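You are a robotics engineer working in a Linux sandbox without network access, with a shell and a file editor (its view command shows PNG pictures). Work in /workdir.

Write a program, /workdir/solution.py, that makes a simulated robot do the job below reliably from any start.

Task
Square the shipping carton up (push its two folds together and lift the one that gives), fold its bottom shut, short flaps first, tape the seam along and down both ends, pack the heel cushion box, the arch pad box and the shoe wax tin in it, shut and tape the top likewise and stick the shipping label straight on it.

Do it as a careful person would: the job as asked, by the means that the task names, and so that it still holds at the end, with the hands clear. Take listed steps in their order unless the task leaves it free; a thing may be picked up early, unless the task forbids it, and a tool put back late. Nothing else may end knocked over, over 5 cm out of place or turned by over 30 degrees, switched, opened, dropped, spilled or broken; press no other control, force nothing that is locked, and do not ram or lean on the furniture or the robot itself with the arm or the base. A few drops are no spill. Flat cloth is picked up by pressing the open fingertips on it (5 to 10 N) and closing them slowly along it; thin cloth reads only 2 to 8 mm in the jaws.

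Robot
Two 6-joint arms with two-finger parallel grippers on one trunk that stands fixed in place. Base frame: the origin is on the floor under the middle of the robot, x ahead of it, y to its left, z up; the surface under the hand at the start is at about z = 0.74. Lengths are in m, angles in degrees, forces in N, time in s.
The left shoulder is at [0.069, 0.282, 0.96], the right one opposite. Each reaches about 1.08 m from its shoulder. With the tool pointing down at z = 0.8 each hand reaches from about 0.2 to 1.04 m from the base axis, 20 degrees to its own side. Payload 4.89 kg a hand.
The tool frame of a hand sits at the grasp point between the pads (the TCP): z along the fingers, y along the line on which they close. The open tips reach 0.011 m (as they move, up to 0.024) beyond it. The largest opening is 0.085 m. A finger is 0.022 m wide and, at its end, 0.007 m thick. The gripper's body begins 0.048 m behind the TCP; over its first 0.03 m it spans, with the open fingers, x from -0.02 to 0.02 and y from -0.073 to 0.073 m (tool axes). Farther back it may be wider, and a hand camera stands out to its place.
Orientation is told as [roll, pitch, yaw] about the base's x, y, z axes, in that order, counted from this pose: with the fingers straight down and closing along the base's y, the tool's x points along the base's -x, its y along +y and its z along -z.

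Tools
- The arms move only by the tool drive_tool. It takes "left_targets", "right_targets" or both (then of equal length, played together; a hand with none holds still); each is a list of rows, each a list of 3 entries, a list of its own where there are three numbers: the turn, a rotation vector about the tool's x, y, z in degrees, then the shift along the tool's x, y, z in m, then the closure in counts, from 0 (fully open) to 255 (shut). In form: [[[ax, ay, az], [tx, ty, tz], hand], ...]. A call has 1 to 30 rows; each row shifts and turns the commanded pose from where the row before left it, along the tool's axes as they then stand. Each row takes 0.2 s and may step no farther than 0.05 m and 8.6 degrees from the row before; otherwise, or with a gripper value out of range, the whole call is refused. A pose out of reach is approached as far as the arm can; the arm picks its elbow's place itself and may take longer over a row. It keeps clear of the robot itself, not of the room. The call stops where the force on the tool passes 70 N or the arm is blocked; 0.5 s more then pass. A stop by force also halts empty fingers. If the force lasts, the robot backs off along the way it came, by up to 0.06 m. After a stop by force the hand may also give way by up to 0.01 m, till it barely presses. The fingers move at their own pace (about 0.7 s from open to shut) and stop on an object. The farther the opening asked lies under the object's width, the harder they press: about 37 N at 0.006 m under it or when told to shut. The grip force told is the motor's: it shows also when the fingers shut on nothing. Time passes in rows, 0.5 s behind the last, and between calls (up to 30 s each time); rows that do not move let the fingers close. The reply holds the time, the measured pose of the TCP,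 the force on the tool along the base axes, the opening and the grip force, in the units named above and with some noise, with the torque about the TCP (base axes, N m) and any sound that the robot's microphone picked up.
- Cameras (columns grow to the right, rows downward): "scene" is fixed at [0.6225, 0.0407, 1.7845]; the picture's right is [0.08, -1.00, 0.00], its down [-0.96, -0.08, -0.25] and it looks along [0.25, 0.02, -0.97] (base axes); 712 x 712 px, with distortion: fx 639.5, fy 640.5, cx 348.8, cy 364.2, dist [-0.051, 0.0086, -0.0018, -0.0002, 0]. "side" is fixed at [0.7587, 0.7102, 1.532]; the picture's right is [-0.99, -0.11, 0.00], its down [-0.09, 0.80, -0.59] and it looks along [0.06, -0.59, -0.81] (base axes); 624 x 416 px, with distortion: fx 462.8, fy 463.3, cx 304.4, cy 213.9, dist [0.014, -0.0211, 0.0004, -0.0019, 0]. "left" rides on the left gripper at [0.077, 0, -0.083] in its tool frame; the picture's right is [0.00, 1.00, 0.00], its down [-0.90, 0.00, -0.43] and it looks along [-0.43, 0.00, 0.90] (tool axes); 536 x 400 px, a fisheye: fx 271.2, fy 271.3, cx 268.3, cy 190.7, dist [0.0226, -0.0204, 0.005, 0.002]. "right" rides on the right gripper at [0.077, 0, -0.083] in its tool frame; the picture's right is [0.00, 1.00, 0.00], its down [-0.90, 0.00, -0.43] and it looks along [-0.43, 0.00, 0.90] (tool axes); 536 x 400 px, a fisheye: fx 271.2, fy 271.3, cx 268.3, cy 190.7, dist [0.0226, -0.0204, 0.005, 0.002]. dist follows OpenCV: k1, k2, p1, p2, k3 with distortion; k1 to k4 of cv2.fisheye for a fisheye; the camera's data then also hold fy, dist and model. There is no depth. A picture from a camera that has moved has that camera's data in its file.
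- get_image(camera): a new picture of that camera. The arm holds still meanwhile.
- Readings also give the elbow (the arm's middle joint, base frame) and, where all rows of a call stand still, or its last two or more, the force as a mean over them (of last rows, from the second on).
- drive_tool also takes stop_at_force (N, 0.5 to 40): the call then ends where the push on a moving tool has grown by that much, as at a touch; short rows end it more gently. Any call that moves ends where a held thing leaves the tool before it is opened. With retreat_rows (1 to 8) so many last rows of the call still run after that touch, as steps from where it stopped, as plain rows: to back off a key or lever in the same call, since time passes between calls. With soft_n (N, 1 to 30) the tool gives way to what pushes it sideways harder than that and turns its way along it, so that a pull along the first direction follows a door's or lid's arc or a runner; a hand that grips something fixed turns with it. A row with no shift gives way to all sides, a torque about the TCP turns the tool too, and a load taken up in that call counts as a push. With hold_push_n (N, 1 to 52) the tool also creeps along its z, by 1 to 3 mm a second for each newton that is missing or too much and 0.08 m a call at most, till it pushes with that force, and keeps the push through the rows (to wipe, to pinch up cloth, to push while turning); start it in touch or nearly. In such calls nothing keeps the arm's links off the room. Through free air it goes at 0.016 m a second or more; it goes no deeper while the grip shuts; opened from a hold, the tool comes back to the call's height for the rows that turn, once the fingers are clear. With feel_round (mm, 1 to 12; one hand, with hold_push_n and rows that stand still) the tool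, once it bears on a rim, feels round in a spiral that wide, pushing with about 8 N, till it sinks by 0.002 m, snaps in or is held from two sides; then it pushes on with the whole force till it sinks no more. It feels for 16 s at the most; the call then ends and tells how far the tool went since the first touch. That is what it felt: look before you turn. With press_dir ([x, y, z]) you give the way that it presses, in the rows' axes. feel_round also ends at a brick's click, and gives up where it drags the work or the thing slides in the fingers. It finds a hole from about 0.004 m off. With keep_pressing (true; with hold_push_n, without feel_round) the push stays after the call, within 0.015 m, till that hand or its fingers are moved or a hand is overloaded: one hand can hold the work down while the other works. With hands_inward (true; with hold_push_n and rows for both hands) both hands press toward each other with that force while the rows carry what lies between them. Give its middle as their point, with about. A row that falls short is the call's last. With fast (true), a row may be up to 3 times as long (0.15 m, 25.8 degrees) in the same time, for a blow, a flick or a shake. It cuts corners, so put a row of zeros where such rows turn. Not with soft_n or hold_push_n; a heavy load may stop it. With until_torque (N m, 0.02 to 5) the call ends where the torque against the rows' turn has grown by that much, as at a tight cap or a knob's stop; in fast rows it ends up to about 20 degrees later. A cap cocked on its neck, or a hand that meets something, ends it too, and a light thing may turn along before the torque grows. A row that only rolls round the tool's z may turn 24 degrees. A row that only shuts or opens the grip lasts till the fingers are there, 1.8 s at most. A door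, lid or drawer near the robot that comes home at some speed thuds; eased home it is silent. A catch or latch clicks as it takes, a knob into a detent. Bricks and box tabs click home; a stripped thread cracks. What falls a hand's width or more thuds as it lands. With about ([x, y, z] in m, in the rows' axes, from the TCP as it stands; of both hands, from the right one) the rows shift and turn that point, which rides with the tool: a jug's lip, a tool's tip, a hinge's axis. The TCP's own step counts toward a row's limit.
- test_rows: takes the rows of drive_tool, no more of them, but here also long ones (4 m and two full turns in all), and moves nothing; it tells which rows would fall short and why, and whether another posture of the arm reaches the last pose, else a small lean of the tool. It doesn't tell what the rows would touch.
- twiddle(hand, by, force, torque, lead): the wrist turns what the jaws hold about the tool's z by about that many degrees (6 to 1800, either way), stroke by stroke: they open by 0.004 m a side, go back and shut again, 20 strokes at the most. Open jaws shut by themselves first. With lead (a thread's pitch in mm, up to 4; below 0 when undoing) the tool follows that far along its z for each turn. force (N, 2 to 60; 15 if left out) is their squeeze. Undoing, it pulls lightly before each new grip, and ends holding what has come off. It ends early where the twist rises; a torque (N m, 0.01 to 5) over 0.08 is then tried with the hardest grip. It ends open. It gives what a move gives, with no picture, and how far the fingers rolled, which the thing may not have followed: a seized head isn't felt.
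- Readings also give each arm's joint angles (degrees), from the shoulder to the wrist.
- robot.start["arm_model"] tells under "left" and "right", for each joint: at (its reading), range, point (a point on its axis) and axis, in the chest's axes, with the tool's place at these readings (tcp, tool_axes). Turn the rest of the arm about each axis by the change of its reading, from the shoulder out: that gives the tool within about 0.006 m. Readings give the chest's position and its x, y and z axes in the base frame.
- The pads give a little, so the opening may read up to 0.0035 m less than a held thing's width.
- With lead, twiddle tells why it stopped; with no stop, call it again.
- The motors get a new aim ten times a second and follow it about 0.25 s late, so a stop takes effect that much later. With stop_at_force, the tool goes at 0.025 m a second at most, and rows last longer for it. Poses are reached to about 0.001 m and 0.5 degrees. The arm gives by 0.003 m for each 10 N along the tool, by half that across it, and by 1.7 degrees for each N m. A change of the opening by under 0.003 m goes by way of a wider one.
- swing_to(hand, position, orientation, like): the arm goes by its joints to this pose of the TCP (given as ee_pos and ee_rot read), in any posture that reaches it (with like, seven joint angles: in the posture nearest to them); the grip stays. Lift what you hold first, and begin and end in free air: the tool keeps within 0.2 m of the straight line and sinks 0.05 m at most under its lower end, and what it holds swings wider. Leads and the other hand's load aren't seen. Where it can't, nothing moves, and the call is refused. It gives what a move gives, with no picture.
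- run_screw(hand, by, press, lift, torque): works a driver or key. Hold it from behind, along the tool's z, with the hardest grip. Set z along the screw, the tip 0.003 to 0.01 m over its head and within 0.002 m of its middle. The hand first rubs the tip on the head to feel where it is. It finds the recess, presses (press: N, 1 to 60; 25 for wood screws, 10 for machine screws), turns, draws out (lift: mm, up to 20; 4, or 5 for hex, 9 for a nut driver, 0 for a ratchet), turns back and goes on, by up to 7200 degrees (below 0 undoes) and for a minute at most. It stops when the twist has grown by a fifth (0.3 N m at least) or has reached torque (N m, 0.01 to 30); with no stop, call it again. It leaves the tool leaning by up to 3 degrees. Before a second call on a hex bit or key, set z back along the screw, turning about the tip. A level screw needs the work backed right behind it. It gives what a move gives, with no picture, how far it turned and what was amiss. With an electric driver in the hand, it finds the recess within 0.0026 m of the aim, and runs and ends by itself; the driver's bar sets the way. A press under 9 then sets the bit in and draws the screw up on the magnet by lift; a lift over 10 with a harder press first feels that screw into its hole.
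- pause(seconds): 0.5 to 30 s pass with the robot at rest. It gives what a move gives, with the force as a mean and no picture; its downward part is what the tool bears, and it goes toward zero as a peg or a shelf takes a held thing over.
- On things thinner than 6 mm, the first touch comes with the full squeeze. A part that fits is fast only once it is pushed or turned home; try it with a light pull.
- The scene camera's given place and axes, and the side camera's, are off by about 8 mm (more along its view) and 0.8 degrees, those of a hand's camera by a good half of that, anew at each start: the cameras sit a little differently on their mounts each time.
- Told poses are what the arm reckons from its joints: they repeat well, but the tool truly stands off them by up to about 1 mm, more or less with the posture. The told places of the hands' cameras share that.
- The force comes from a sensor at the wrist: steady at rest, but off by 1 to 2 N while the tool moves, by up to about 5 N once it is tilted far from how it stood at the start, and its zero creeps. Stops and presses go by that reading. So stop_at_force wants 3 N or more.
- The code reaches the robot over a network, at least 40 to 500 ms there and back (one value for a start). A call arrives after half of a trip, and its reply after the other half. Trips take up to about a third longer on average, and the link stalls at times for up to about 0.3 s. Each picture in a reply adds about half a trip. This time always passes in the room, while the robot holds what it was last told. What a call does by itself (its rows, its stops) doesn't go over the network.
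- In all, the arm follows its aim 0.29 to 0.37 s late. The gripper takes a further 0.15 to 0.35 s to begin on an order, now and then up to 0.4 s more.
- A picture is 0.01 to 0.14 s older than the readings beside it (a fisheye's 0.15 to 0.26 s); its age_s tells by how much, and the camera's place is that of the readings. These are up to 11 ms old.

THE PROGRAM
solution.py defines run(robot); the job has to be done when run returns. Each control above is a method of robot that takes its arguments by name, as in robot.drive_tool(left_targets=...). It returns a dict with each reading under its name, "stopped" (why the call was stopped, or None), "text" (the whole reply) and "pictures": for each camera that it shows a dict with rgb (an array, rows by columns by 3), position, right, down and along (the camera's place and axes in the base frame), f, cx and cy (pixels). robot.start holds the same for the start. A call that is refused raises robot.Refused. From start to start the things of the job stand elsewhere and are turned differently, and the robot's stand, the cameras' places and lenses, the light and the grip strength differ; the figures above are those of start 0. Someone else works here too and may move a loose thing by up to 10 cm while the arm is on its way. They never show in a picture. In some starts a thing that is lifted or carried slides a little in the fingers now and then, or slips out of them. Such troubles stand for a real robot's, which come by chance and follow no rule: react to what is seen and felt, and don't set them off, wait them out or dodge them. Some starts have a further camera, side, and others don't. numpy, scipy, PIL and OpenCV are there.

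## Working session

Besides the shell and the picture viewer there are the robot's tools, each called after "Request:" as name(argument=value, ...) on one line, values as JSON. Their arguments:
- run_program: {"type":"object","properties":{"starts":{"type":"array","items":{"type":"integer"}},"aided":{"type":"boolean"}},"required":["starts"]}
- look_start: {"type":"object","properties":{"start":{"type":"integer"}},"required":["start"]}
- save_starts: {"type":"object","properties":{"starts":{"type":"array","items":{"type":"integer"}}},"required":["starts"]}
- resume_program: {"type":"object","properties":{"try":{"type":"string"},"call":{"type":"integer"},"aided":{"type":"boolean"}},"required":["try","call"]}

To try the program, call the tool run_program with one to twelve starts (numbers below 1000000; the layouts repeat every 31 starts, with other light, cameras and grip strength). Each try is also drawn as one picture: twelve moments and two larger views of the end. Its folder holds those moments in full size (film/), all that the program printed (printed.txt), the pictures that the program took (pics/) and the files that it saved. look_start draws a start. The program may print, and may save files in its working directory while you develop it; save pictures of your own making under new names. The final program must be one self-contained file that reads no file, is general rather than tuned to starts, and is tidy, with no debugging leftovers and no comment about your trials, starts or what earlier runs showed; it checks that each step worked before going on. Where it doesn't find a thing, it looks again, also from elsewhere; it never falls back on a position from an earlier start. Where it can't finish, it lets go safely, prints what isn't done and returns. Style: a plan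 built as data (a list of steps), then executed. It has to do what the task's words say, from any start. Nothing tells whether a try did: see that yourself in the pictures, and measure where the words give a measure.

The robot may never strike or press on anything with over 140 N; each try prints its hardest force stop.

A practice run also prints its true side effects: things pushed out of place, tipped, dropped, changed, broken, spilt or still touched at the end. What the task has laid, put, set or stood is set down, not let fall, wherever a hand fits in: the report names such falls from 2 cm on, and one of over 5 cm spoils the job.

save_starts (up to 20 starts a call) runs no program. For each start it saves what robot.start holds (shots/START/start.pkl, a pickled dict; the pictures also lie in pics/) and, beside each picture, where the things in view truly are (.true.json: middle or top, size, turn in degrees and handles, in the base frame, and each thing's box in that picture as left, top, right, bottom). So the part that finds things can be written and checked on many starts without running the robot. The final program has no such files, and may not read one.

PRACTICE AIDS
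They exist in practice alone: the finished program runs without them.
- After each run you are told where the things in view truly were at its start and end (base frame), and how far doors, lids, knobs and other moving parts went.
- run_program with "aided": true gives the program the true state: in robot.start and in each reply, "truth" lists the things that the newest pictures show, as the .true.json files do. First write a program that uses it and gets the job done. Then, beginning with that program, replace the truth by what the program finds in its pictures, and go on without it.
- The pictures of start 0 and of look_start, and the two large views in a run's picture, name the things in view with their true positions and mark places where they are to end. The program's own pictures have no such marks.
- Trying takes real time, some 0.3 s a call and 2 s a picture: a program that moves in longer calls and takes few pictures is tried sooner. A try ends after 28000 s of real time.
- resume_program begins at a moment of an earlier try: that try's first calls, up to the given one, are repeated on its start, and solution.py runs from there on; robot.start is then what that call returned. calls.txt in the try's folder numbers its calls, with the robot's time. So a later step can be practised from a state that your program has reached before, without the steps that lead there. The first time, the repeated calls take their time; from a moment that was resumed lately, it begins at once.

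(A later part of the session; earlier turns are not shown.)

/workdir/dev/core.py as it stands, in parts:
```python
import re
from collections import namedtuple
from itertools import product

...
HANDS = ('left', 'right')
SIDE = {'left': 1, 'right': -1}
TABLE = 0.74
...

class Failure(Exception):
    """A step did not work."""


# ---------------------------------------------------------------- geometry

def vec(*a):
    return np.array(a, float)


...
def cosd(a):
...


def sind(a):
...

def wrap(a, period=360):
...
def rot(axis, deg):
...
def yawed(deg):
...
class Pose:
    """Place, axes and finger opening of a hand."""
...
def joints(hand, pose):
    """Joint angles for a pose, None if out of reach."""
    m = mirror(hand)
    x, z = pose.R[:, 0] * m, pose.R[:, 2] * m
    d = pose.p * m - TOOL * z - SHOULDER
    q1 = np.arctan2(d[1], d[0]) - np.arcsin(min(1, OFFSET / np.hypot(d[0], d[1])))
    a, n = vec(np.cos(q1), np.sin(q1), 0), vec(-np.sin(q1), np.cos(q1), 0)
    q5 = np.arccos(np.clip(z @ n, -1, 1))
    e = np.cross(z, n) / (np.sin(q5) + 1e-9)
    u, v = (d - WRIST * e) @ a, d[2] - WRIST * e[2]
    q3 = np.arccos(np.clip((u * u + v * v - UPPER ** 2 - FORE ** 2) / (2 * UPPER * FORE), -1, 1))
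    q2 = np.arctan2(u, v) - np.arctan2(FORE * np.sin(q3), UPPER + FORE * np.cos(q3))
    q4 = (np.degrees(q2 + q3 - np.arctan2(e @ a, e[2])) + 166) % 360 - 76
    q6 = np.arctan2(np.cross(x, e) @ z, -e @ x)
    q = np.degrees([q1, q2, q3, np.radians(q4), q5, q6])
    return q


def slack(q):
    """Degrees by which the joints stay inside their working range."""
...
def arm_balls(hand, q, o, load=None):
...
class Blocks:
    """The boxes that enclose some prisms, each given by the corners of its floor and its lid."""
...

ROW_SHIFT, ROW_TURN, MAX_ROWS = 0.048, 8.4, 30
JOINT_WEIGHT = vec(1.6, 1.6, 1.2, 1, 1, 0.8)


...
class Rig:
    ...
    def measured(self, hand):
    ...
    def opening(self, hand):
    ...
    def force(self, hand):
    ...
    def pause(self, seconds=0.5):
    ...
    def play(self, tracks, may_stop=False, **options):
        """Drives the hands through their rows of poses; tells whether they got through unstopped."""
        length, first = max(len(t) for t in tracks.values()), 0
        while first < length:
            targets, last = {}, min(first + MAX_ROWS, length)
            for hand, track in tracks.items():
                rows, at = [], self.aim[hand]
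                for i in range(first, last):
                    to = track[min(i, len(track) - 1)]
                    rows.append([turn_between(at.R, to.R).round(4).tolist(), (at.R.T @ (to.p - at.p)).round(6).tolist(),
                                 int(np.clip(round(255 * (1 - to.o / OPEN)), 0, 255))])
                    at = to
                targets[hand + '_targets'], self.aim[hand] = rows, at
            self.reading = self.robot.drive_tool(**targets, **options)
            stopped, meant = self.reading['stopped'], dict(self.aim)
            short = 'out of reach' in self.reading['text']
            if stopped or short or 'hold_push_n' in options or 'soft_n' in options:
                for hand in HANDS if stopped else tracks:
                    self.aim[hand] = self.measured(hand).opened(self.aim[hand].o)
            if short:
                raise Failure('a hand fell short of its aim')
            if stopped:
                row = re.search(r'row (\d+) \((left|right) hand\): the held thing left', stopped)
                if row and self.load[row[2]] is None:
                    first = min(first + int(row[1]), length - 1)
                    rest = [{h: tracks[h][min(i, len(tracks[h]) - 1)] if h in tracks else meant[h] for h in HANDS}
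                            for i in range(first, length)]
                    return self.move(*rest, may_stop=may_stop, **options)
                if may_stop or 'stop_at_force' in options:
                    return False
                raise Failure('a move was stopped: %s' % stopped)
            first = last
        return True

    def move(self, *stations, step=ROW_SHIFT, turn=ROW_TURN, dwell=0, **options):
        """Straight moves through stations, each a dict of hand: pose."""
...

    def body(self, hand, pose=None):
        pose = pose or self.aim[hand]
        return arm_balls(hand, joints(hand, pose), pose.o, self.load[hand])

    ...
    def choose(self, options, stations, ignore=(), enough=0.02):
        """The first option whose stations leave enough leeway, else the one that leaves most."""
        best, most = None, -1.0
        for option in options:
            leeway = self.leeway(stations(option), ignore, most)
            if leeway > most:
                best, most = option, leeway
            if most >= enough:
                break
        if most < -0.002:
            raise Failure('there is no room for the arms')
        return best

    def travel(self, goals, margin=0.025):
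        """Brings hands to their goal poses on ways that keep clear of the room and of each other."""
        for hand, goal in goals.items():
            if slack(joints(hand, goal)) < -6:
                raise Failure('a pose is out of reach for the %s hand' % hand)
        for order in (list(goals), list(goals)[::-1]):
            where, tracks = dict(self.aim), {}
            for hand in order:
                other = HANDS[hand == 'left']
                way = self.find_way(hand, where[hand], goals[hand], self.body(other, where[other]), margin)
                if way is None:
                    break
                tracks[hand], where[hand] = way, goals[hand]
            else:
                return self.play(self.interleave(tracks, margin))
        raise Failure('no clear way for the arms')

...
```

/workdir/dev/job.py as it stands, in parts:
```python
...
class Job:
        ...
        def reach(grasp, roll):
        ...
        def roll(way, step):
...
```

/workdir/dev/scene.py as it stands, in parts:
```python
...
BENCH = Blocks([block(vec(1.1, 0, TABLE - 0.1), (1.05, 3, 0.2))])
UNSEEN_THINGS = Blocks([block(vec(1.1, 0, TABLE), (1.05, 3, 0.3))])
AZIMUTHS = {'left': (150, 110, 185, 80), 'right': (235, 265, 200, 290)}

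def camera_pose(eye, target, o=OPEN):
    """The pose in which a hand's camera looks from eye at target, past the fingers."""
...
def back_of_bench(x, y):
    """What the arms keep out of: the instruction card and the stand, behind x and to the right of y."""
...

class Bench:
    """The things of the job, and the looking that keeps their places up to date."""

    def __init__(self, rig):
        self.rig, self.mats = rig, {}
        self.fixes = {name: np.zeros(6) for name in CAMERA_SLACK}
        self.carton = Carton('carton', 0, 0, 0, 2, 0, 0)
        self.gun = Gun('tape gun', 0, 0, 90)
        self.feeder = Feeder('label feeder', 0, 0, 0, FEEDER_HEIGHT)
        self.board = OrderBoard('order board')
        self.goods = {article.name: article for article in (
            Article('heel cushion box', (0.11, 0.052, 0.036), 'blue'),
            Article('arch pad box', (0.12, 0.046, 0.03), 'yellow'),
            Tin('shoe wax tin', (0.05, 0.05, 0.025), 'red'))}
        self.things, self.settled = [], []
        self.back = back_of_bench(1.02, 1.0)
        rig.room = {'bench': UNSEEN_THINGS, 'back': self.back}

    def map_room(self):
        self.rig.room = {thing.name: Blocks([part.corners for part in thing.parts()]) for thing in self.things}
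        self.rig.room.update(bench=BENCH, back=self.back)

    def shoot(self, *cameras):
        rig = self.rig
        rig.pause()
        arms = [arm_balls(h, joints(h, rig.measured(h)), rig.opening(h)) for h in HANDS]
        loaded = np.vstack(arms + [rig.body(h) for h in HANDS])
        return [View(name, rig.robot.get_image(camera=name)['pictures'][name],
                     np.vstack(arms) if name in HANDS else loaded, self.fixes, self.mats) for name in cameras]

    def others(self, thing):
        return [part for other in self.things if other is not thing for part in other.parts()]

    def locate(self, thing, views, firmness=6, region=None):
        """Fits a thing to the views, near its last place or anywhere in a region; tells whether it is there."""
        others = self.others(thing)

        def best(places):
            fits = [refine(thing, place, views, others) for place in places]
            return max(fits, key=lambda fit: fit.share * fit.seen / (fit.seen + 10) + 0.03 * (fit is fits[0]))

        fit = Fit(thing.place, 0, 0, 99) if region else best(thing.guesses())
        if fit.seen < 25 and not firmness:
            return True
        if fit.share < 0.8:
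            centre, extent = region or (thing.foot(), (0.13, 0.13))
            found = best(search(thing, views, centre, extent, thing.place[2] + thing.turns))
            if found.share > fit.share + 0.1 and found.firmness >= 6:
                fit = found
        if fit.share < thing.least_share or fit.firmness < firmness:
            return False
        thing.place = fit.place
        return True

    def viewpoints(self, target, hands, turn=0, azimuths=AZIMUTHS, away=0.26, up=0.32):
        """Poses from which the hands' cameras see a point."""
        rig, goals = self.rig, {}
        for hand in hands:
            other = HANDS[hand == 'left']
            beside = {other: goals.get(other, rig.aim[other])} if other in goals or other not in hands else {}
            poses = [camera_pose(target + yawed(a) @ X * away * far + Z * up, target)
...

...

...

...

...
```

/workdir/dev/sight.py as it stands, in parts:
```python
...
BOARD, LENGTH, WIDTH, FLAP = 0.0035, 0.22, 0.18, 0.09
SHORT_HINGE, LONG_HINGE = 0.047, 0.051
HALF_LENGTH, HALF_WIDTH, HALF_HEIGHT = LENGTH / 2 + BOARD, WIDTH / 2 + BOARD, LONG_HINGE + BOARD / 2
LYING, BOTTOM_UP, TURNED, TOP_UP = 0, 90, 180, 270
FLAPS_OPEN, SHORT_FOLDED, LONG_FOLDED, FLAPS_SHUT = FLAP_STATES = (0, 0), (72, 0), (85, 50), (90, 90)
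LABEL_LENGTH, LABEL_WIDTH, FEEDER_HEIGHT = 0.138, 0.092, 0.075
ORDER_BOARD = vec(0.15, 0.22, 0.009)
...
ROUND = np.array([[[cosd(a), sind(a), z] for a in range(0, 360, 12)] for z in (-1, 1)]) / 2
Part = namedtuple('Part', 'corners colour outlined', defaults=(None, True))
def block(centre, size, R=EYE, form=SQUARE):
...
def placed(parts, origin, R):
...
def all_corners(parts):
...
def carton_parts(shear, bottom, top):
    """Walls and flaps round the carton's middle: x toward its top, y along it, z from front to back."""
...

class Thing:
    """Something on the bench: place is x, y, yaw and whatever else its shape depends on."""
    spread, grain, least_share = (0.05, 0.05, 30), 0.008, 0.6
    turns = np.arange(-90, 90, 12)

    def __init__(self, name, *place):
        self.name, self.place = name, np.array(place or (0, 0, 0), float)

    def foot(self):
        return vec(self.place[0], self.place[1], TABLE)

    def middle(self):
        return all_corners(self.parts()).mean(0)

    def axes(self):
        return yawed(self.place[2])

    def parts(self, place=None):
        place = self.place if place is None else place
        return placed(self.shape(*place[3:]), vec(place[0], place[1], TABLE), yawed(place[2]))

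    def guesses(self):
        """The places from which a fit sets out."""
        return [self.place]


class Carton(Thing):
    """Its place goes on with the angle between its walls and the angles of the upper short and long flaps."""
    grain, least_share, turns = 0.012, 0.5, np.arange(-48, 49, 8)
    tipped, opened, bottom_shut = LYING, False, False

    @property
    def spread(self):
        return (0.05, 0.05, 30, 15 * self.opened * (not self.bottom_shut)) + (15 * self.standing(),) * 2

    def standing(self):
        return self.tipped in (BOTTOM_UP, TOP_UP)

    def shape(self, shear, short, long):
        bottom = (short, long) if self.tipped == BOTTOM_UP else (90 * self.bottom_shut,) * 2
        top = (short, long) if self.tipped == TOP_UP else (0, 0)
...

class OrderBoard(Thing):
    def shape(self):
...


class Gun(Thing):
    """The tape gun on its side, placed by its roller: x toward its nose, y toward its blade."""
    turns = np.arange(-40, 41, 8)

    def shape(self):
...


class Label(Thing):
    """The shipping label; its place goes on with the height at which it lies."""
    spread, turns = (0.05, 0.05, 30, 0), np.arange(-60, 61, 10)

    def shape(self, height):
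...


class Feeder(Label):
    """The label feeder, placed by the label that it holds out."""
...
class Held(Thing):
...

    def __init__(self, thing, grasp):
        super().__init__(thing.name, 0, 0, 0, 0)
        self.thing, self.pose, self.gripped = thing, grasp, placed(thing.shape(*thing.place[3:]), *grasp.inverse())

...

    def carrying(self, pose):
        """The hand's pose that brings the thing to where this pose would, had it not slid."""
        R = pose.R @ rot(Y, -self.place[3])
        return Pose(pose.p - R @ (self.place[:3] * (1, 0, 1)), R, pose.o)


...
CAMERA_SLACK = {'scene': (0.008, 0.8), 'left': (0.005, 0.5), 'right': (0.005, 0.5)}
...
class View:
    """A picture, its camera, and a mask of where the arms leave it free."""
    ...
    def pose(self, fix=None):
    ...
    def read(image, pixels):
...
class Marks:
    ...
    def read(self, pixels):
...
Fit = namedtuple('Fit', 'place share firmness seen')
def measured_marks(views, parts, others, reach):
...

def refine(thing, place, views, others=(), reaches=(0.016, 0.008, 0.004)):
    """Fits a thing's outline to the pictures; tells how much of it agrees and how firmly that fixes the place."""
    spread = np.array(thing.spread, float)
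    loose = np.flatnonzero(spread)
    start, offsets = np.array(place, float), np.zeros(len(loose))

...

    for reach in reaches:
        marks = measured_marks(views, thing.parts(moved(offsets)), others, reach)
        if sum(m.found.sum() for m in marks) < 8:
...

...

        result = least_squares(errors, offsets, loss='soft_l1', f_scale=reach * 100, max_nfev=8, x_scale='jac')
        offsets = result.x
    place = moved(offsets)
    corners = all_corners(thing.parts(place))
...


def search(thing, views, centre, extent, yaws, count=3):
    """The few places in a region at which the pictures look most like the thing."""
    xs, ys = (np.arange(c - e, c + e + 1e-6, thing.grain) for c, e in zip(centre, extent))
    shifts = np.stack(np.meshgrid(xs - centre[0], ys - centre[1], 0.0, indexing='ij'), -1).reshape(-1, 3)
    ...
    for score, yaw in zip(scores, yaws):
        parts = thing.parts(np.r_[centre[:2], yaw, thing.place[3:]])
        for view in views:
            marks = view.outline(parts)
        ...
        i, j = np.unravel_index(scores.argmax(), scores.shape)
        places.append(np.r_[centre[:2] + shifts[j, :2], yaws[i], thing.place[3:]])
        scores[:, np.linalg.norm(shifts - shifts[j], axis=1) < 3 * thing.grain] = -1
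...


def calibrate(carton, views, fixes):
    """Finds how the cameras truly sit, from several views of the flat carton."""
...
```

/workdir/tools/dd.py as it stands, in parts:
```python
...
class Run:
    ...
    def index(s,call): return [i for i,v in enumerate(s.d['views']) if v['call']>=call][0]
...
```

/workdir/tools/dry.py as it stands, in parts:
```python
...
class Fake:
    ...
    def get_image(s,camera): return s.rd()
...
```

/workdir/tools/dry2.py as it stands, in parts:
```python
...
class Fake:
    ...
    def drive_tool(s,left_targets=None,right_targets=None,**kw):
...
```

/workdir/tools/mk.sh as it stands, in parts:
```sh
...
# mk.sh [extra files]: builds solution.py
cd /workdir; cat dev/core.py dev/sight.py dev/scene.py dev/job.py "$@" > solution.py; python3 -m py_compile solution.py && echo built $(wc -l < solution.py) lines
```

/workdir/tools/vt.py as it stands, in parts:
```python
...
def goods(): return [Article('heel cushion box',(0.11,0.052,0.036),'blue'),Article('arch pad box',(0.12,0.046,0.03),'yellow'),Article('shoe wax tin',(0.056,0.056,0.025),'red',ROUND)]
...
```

```bash
cd /workdir && mkdir -p bak && cp dev/{core,sight,scene,job,dbg}.py bak/ && cat > /tmp/ed1.py <<'E'
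import re
def sub(path, pairs):
    s=open(path).read()
    for a,b in pairs:
        assert s.count(a)==1,(path,s.count(a),a)
        s=s.replace(a,b)
    open(path,'w').write(s)
E
cat > /tmp/e.py <<'E'
exec(open('/tmp/ed1.py').read())
sub('dev/core.py',[
("from collections import namedtuple\n","from collections import Counter, namedtuple\nfrom contextlib import suppress\n"),
('''class Failure(Exception):
    """A step did not work."""
''','''class Failure(Exception):
    """A step did not work."""


def require(condition, complaint):
    if not condition:
        raise Failure(complaint)
'''),
('''            targets, last = {}, min(first + MAX_ROWS, length)
''','''            targets, meant, last = {}, dict(self.aim), min(first + MAX_ROWS, length)
'''),
('''                targets[hand + '_targets'], self.aim[hand] = rows, at
            self.reading = self.robot.drive_tool(**targets, **options)
            stopped, meant = self.reading['stopped'], dict(self.aim)
            short = 'out of reach' in self.reading['text']
            if stopped or short or 'hold_push_n' in options or 'soft_n' in options:
                for hand in HANDS if stopped else tracks:
                    self.aim[hand] = self.measured(hand).opened(self.aim[hand].o)
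            if short:
                raise Failure('a hand fell short of its aim')
''','''                targets[hand + '_targets'], meant[hand] = rows, at
            self.reading = self.robot.drive_tool(**targets, **options)
            self.aim.update(meant)
            stopped, short = self.reading['stopped'], 'out of reach' in self.reading['text']
            for hand in HANDS:
                if stopped or hand + ' hand out of reach' in self.reading['text']:
                    self.aim[hand] = self.measured(hand).opened(self.aim[hand].o)
            require(not short, 'a hand fell short of its aim')
'''),
('''                if may_stop or 'stop_at_force' in options:
                    return False
                raise Failure('a move was stopped: %s' % stopped)
''','''                require(may_stop or 'stop_at_force' in options, 'a move was ' + stopped.split(';')[0])
                return False
'''),
('''        if most < -0.002:
            raise Failure('there is no room for the arms')
''','''        require(most > -0.002, 'there is no room for the arms')
'''),
('''            if slack(joints(hand, goal)) < -6:
                raise Failure('a pose is out of reach for the %s hand' % hand)
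''','''            require(slack(joints(hand, goal)) > -6, 'a pose is out of reach for the %s hand' % hand)
'''),
('''    def body(self, hand, pose=None):
''','''    def bear_down(self, hand, force, idle):
        """Adjusts a hand that presses downward until it does so with about this force."""
        for _ in range(3):
            missing = force - (self.force(hand) - idle)[2]
            if abs(missing) > 3:
                self.move({hand: self.aim[hand] - Z * np.clip(missing * AXIAL_GIVE, -0.004, 0.004)}, dwell=2)

    def body(self, hand, pose=None):
'''),
("ROW_SHIFT, ROW_TURN, MAX_ROWS = 0.048, 8.4, 30\n","ROW_SHIFT, ROW_TURN, MAX_ROWS = 0.048, 8.4, 30\nAXIAL_GIVE, SIDE_GIVE = 0.00035, 0.00044\n"),
('"""Joint angles for a pose, None if out of reach."""','"""Joint angles for a pose; out of reach, they leave their working range."""'),
('''    q = np.degrees([q1, q2, q3, np.radians(q4), q5, q6])
    return q
''','''    return np.degrees([q1, q2, q3, np.radians(q4), q5, q6])
'''),
])
s=open('dev/sight.py').read()
a=s.index('class Thing:'); b=s.index('class OrderBoard')
s=s[:a]+'''class Thing:
    """Something on the bench: place is x, y, yaw and whatever else its shape depends on."""
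    spread, grain, least_share = (0.05, 0.05, 30), 0.008, 0.6
    turns = np.arange(-90, 90, 12)

    def __init__(self, name, *place):
        self.name, self.place = name, np.array(place or (0, 0, 0), float)
        self.elsewhere = []

    def foot(self):
        return vec(self.place[0], self.place[1], TABLE)

    def middle(self):
        return all_corners(self.parts()).mean(0)

    def axes(self):
        return yawed(self.place[2])

    def parts(self, place=None):
        place = self.place if place is None else place
        return placed(self.shape(*place[3:]), vec(place[0], place[1], TABLE), yawed(place[2]))

    def is_near(self, place, distance, angle):
        return np.linalg.norm(self.place[:2] - place[:2]) < distance and abs(wrap(self.place[2] - place[2])) < angle

    def other_shapes(self):
        """Its place with each other shape that it might have."""
        return []


class Carton(Thing):
    """Its place goes on with the angle between its walls, those of its upper flaps, and how far it is tipped."""
    grain, least_share, turns = 0.012, 0.5, np.arange(-48, 49, 8)
    opened, bottom_shut = False, False

    shear = property(lambda self: self.place[3])
    flaps = property(lambda self: self.place[4:6])
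    tipped = property(lambda self: self.place[6])

    @property
    def spread(self):
        return (0.05, 0.05, 30, 3 if self.bottom_shut else 15 * self.opened) + (15 * self.is_standing(),) * 2

    def is_standing(self):
        return self.tipped in (BOTTOM_UP, TOP_UP)

    def shape(self, shear, short, long, tipped):
        bottom = (short, long) if tipped == BOTTOM_UP else (90 * self.bottom_shut,) * 2
        top = (short, long) if tipped == TOP_UP else (0, 0)
        return placed(carton_parts(shear, bottom, top), Z * self.height(shear, tipped), rot(Y, tipped))

    @staticmethod
    def height(shear, tipped):
        """How high the middle of its walls is over the bench."""
        return {BOTTOM_UP: LONG_HINGE + FLAP, TOP_UP: HALF_HEIGHT}.get(tipped, BOARD + WIDTH / 2 * sind(shear))

    def middle(self):
        return self.foot() + Z * self.height(self.shear, self.tipped)

    def front(self):
        """The middle of the wall on which it lies."""
        return self.foot() + self.axes()[:, 1] * WIDTH / 2 * cosd(self.shear)

    def sheared(self, shear):
        """Its place with the walls at another angle."""
        foot = self.front() - self.axes()[:, 1] * WIDTH / 2 * cosd(shear)
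        return np.r_[foot[:2], self.place[2], shear, self.place[4:]]

    def top(self):
        """Origin and axes of its upper face as it stands: x along the seam, y across it."""
        return self.middle() + Z * HALF_HEIGHT, yawed(self.place[2] + 90)

    def other_shapes(self):
        if self.is_standing():
            return [np.r_[self.place[:4], flaps, self.tipped] for flaps in FLAP_STATES if np.abs(self.flaps - flaps).max() > 15]
        return [self.sheared(shear) for shear in range(5, 100, 15) if self.opened and not self.bottom_shut]


class Article(Thing):
    """A box of the order; its place goes on with the height at which it stands."""
    least_share, most_turn, righting = 0.45, 25, 0

    def __init__(self, name, size, colour):
        super().__init__(name, 0, 0, 0, ORDER_BOARD[2])
        self.size, self.colour = np.array(size), 'printed ' + colour

    def shape(self, lift):
        return [Part(block(Z * (lift + self.size[2] / 2), self.size), self.colour)]


class Tin(Article):
    spread, turns = (0.05, 0.05), np.zeros(1)

    def shape(self, lift):
        return [Part(block(Z * (lift + self.size[2] / 2), self.size, form=ROUND), self.colour),
                Part(block(Z * (lift + self.size[2]), (0.047, 0.047, 0.0004), form=ROUND), 'white')]


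'''+s[b:]
open('dev/sight.py','w').write(s)
sub('dev/sight.py',[
("    turns = np.arange(-40, 41, 8)\n","    turns, most_turn, righting = np.arange(-180, 180, 9), 8, 30\n"),
("    spread, turns = (0.05, 0.05, 30, 0), np.arange(-60, 61, 10)\n","    turns = np.arange(-60, 61, 10)\n"),
('''    def carrying(self, pose):
        """The hand's pose that brings the thing to where this pose would, had it not slid."""
        R = pose.R @ rot(Y, -self.place[3])
        return Pose(pose.p - R @ (self.place[:3] * (1, 0, 1)), R, pose.o)
''','''    def other_shapes(self):
        return [vec(0, 0, 0, turn) for turn in (-25, 25, -50, 50)]

    def carrying(self, pose):
        """The hand's pose that brings the thing to where this pose would, had it not slid."""
        R = pose.R @ rot(Y, -np.clip(self.place[3], -self.thing.righting, self.thing.righting))
        return Pose(pose.p - R @ (self.place[:3] * (1, 0, 1)), R, pose.o)
'''),
('''    def __init__(self, thing, grasp):
        super().__init__(thing.name, 0, 0, 0, 0)
''','''    def __init__(self, thing, grasp, width=0.0, balls=None):
        super().__init__(thing.name, 0, 0, 0, 0)
        self.width, self.balls = width, balls
'''),
('''def refine(thing, place, views, others=(), reaches=(0.016, 0.008, 0.004)):''','''def refine(thing, place, views, others=(), rigid=False):'''),
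("    spread = np.array(thing.spread, float)\n","    spread = np.array(thing.spread[:3] if rigid else thing.spread, float)\n"),
("    for reach in reaches:\n        marks = measured_marks(views, thing.parts(moved","    for reach in (0.016, 0.008, 0.004):\n        marks = measured_marks(views, thing.parts(moved"),
('''        result = least_squares(errors, offsets, loss='soft_l1', f_scale=reach * 100, max_nfev=8, x_scale='jac')
        offsets = result.x
''','''        result = least_squares(errors, offsets, loss='soft_l1', f_scale=reach * 100, max_nfev=8, x_scale='jac')
        offsets = result.x.clip(-1.6, 1.6)
'''),
('''def search(thing, views, centre, extent, yaws, count=3):
    """The few places in a region at which the pictures look most like the thing."""
''','''def best_fit(fit, rivals, lead):
    """A fit, unless a rival agrees clearly better with the pictures."""
    return max([fit, *rivals], key=lambda one: one.share * one.seen / (one.seen + 10) + lead * (one is fit))


def search(thing, views, centre, extent, count=3):
    """The few places round a central one at which the pictures look most like the thing."""
    yaws = centre[2] + thing.turns
'''),
("        parts = thing.parts(np.r_[centre[:2], yaw, thing.place[3:]])\n","        parts = thing.parts(np.r_[centre[:2], yaw, centre[3:]])\n"),
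("yaws[i], thing.place[3:]])","yaws[i], centre[3:]])"),
])
s=open('dev/scene.py').read()
a=s.index('class Bench:')
s=s[:a]+'''class Bench:
    """The things of the job, and the looking that keeps their places up to date."""

    def __init__(self, rig):
        self.rig, self.mats = rig, {}
        self.fixes = {name: np.zeros(6) for name in CAMERA_SLACK}
        self.carton = Carton('carton', 0.8, 0.03, 0, 2, *FLAPS_OPEN, LYING)
        self.gun = Gun('tape gun', 0, 0, 90)
        self.feeder = Feeder('label feeder', 0, 0, 0, FEEDER_HEIGHT)
        self.board = OrderBoard('order board')
        self.goods = {article.name: article for article in (
            Article('heel cushion box', (0.11, 0.052, 0.036), 'blue'),
            Article('arch pad box', (0.12, 0.046, 0.03), 'yellow'),
            Tin('shoe wax tin', (0.055, 0.055, 0.025), 'red'))}
        self.things, self.settled, self.missing = [], [], []
        self.surveyed, self.side = False, 0
        self.back = back_of_bench(1.02, 1.0)
        rig.room = {'bench': UNSEEN_THINGS, 'back': self.back}

    def map_room(self):
        self.rig.room = {thing.name: Blocks([part.corners for part in thing.parts()]) for thing in self.things}
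        self.rig.room.update(bench=BENCH, back=self.back)

    def shoot(self, *cameras):
        rig = self.rig
        rig.pause()
        arms = [arm_balls(h, joints(h, rig.measured(h)), rig.opening(h)) for h in HANDS]
        loaded = np.vstack(arms + [rig.body(h) for h in HANDS])
        return [View(name, rig.robot.get_image(camera=name)['pictures'][name],
                     np.vstack(arms) if name in HANDS else loaded, self.fixes, self.mats) for name in cameras]

    def others(self, thing):
        return [part for other in self.things if other is not thing for part in other.parts()]

    def is_packed(self, article):
        local = (article.foot() - self.carton.foot()) @ self.carton.top()[1]
        return self.carton.tipped == TOP_UP and (np.abs(local[:2]) < (LENGTH / 2, WIDTH / 2)).all()

    def floor_under(self, article):
        on_board = (np.abs((article.foot() - self.board.foot()) @ self.board.axes()) < ORDER_BOARD / 2).all()
        return 2 * BOARD if self.is_packed(article) else ORDER_BOARD[2] * (on_board or not self.surveyed)

    def locate(self, thing, views, rigid=False, region=None):
        """Fits a thing to the views, near its last place or anywhere in a region; tells whether it is there.

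        A rigid fit only follows a thing of known shape, and leaves one that is out of view where it was."""
        others = self.others(thing)

        def fits(places):
            return [refine(thing, place, views, others, rigid) for place in places]

        if region:
            fit, areas = Fit(thing.place, 0, 0, 0), [(np.r_[region[0][:2], thing.place[2:]], region[1])]
        else:
            fit, *rivals = fits([thing.place] + ([] if rigid else thing.other_shapes()))
            if rigid and fit.seen < 25:
                return True
            fit = best_fit(fit, rivals, 0.05)
            areas = [(place, (0.13, 0.13)) for place in (fit.place, *thing.elsewhere)]
        for area in areas:
            if fit.share < 0.75:
                fit = best_fit(fit, [found for found in fits(search(thing, views, *area)) if found.firmness >= 6], 0.1)
        if fit.share < thing.least_share or (fit.firmness < 6 and not rigid):
            return False
        thing.place, thing.elsewhere = fit.place, []
        if isinstance(thing, Article):
            thing.place[3] = self.floor_under(thing)
        return True

    def viewpoints(self, target, hands, turn=0, azimuths=AZIMUTHS, away=0.26, up=0.32):
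        """Poses from which the hands' cameras see a point."""
        rig, goals = self.rig, {}
        for hand in hands:
            other = HANDS[hand == 'left']
            beside = {other: goals.get(other, rig.aim[other])} if other in goals or other not in hands else {}
            poses = [camera_pose(target + yawed(a) @ X * away * far + Z * up, target)
                     for far in (1, 0.7) for a in np.roll(azimuths[hand], -turn)]
            with suppress(Failure):
                goals[hand] = rig.choose(poses, lambda pose: [{hand: pose, **beside}])
        require(goals, 'there is no room to look from')
        return goals

    def find(self, thing):
        """Looks at a thing with the empty hands, from other sides if it isn't found; returns the views."""
        self.map_room()
        for turn in range(3):
            goals = self.viewpoints(thing.middle(), [h for h in HANDS if self.rig.load[h] is None], turn + self.side)
            self.rig.travel(goals)
            views = self.shoot('scene', *goals)
            if self.locate(thing, views) or (turn and self.locate(thing, views, region=WHOLE_BENCH)):
                for other in self.things:
                    if other is not thing and other not in self.settled + self.missing:
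                        self.locate(other, views, rigid=True)
                self.map_room()
                return views
        raise Failure('the %s is not to be seen' % thing.name)

    def approach(self, thing, goals, margin=0.025):
        """Brings hands to poses near a thing and makes sure that it is still there; returns the views."""
        before = thing.place.copy()
        self.rig.travel(goals, margin)
        views = self.shoot('scene', *goals)
        stayed = self.locate(thing, views, rigid=True) and thing.is_near(before, 0.012, 5)
        self.map_room()
        if not stayed:
            self.missing.append(thing)
            raise Failure('the %s is no longer where it was' % thing.name)
        return views

    def survey(self):
        """Finds everything on the bench, and with the flat carton's help how the cameras sit."""
        rig, carton = self.rig, self.carton
        self.things = []
        self.fixes.update({name: np.zeros(6) for name in CAMERA_SLACK})
        rig.travel({h: camera_pose(vec(0.55, 0.03 + 0.3 * SIDE[h], 1.2), vec(0.82, 0.03 + 0.28 * SIDE[h], TABLE))
                    for h in HANDS})
        views = self.shoot('scene', *HANDS)
        carton.place = search(carton, views, np.r_[0.8, 0.03, 0, carton.place[3:]], (0.14, 0.26), 1)[0]
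        for turn in (1, 2):
            azimuths = {'left': (105, 160, 130), 'right': (200, 255, 230)}
            rig.travel(self.viewpoints(carton.foot(), HANDS, turn - 1 + self.side, azimuths, 0.24, 0.37))
            views += self.shoot(*HANDS)
        calibrate(carton, views, self.fixes)
        require(refine(carton, carton.place, views).share > 0.75, 'the flat carton is not to be seen')
        self.things.append(carton)
        for side, things in ((-1, [self.gun, self.feeder]), (1, [*self.goods.values(), self.board])):
            for thing in things:
                region = carton.foot() + Y * 0.35 * side, (0.22, 0.26)
                require(self.locate(thing, views, region=region) or self.hunt(thing, region),
                        'the %s is not to be seen' % thing.name)
                self.things.append(thing)
        self.back = back_of_bench(max(1.02, self.gun.place[0] + 0.07), carton.place[1] + 0.27)
        self.surveyed = True
        self.map_room()

    def hunt(self, thing, region):
        """Looks for a thing in a region from other sides."""
        hand = HANDS[int(region[0][1] < 0)]
        for turn in range(3):
            self.rig.travel(self.viewpoints(region[0], [hand], turn, up=0.4))
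            if self.locate(thing, self.shoot('scene', hand), region=region):
                return True
        return False
'''
s=s.replace("AZIMUTHS = {","WHOLE_BENCH = vec(0.8, 0, TABLE), (0.24, 0.6)\nAZIMUTHS = {",1)
open('dev/scene.py','w').write(s)
E
python3 /tmp/e.py && grep -n "out of reach" -r runs/*/log.txt | head -3 | cut -c1-300
```

```text
runs/012_start2/log.txt:1:SHORT left [0.702 0.273 0.958] [0.6425 0.2752 0.9538] ['right hand out of reach, approached as far as the arm can: row 14 (row 14: joint 6 at its end (1 is at the shoulder); short by 0.006 m and 7.0 degrees)', 'stops so far: 1, the hardest at 91 N']
runs/012_start2/log.txt:6:SHORT left [0.711 0.219 0.838] [0.707  0.2467 0.838 ] ['right hand out of reach, approached as far as the arm can: row 1 (row 1: joint 6 at its end (1 is at the shoulder); short by 0.007 m and 3.0 degrees)', 'stops so far: 1, the hardest at 91 N']
runs/012_start2/log.txt:9:SHORT left [0.745 0.161 0.901] [0.7126 0.2164 0.8652] ['right hand out of reach, approached as far as the arm can: row 2 (row 2: joint 6 at its end (1 is at the shoulder); short by 0.011 m and 5.0 degrees)', 'stops so far: 1, the hardest at 91 N']
```

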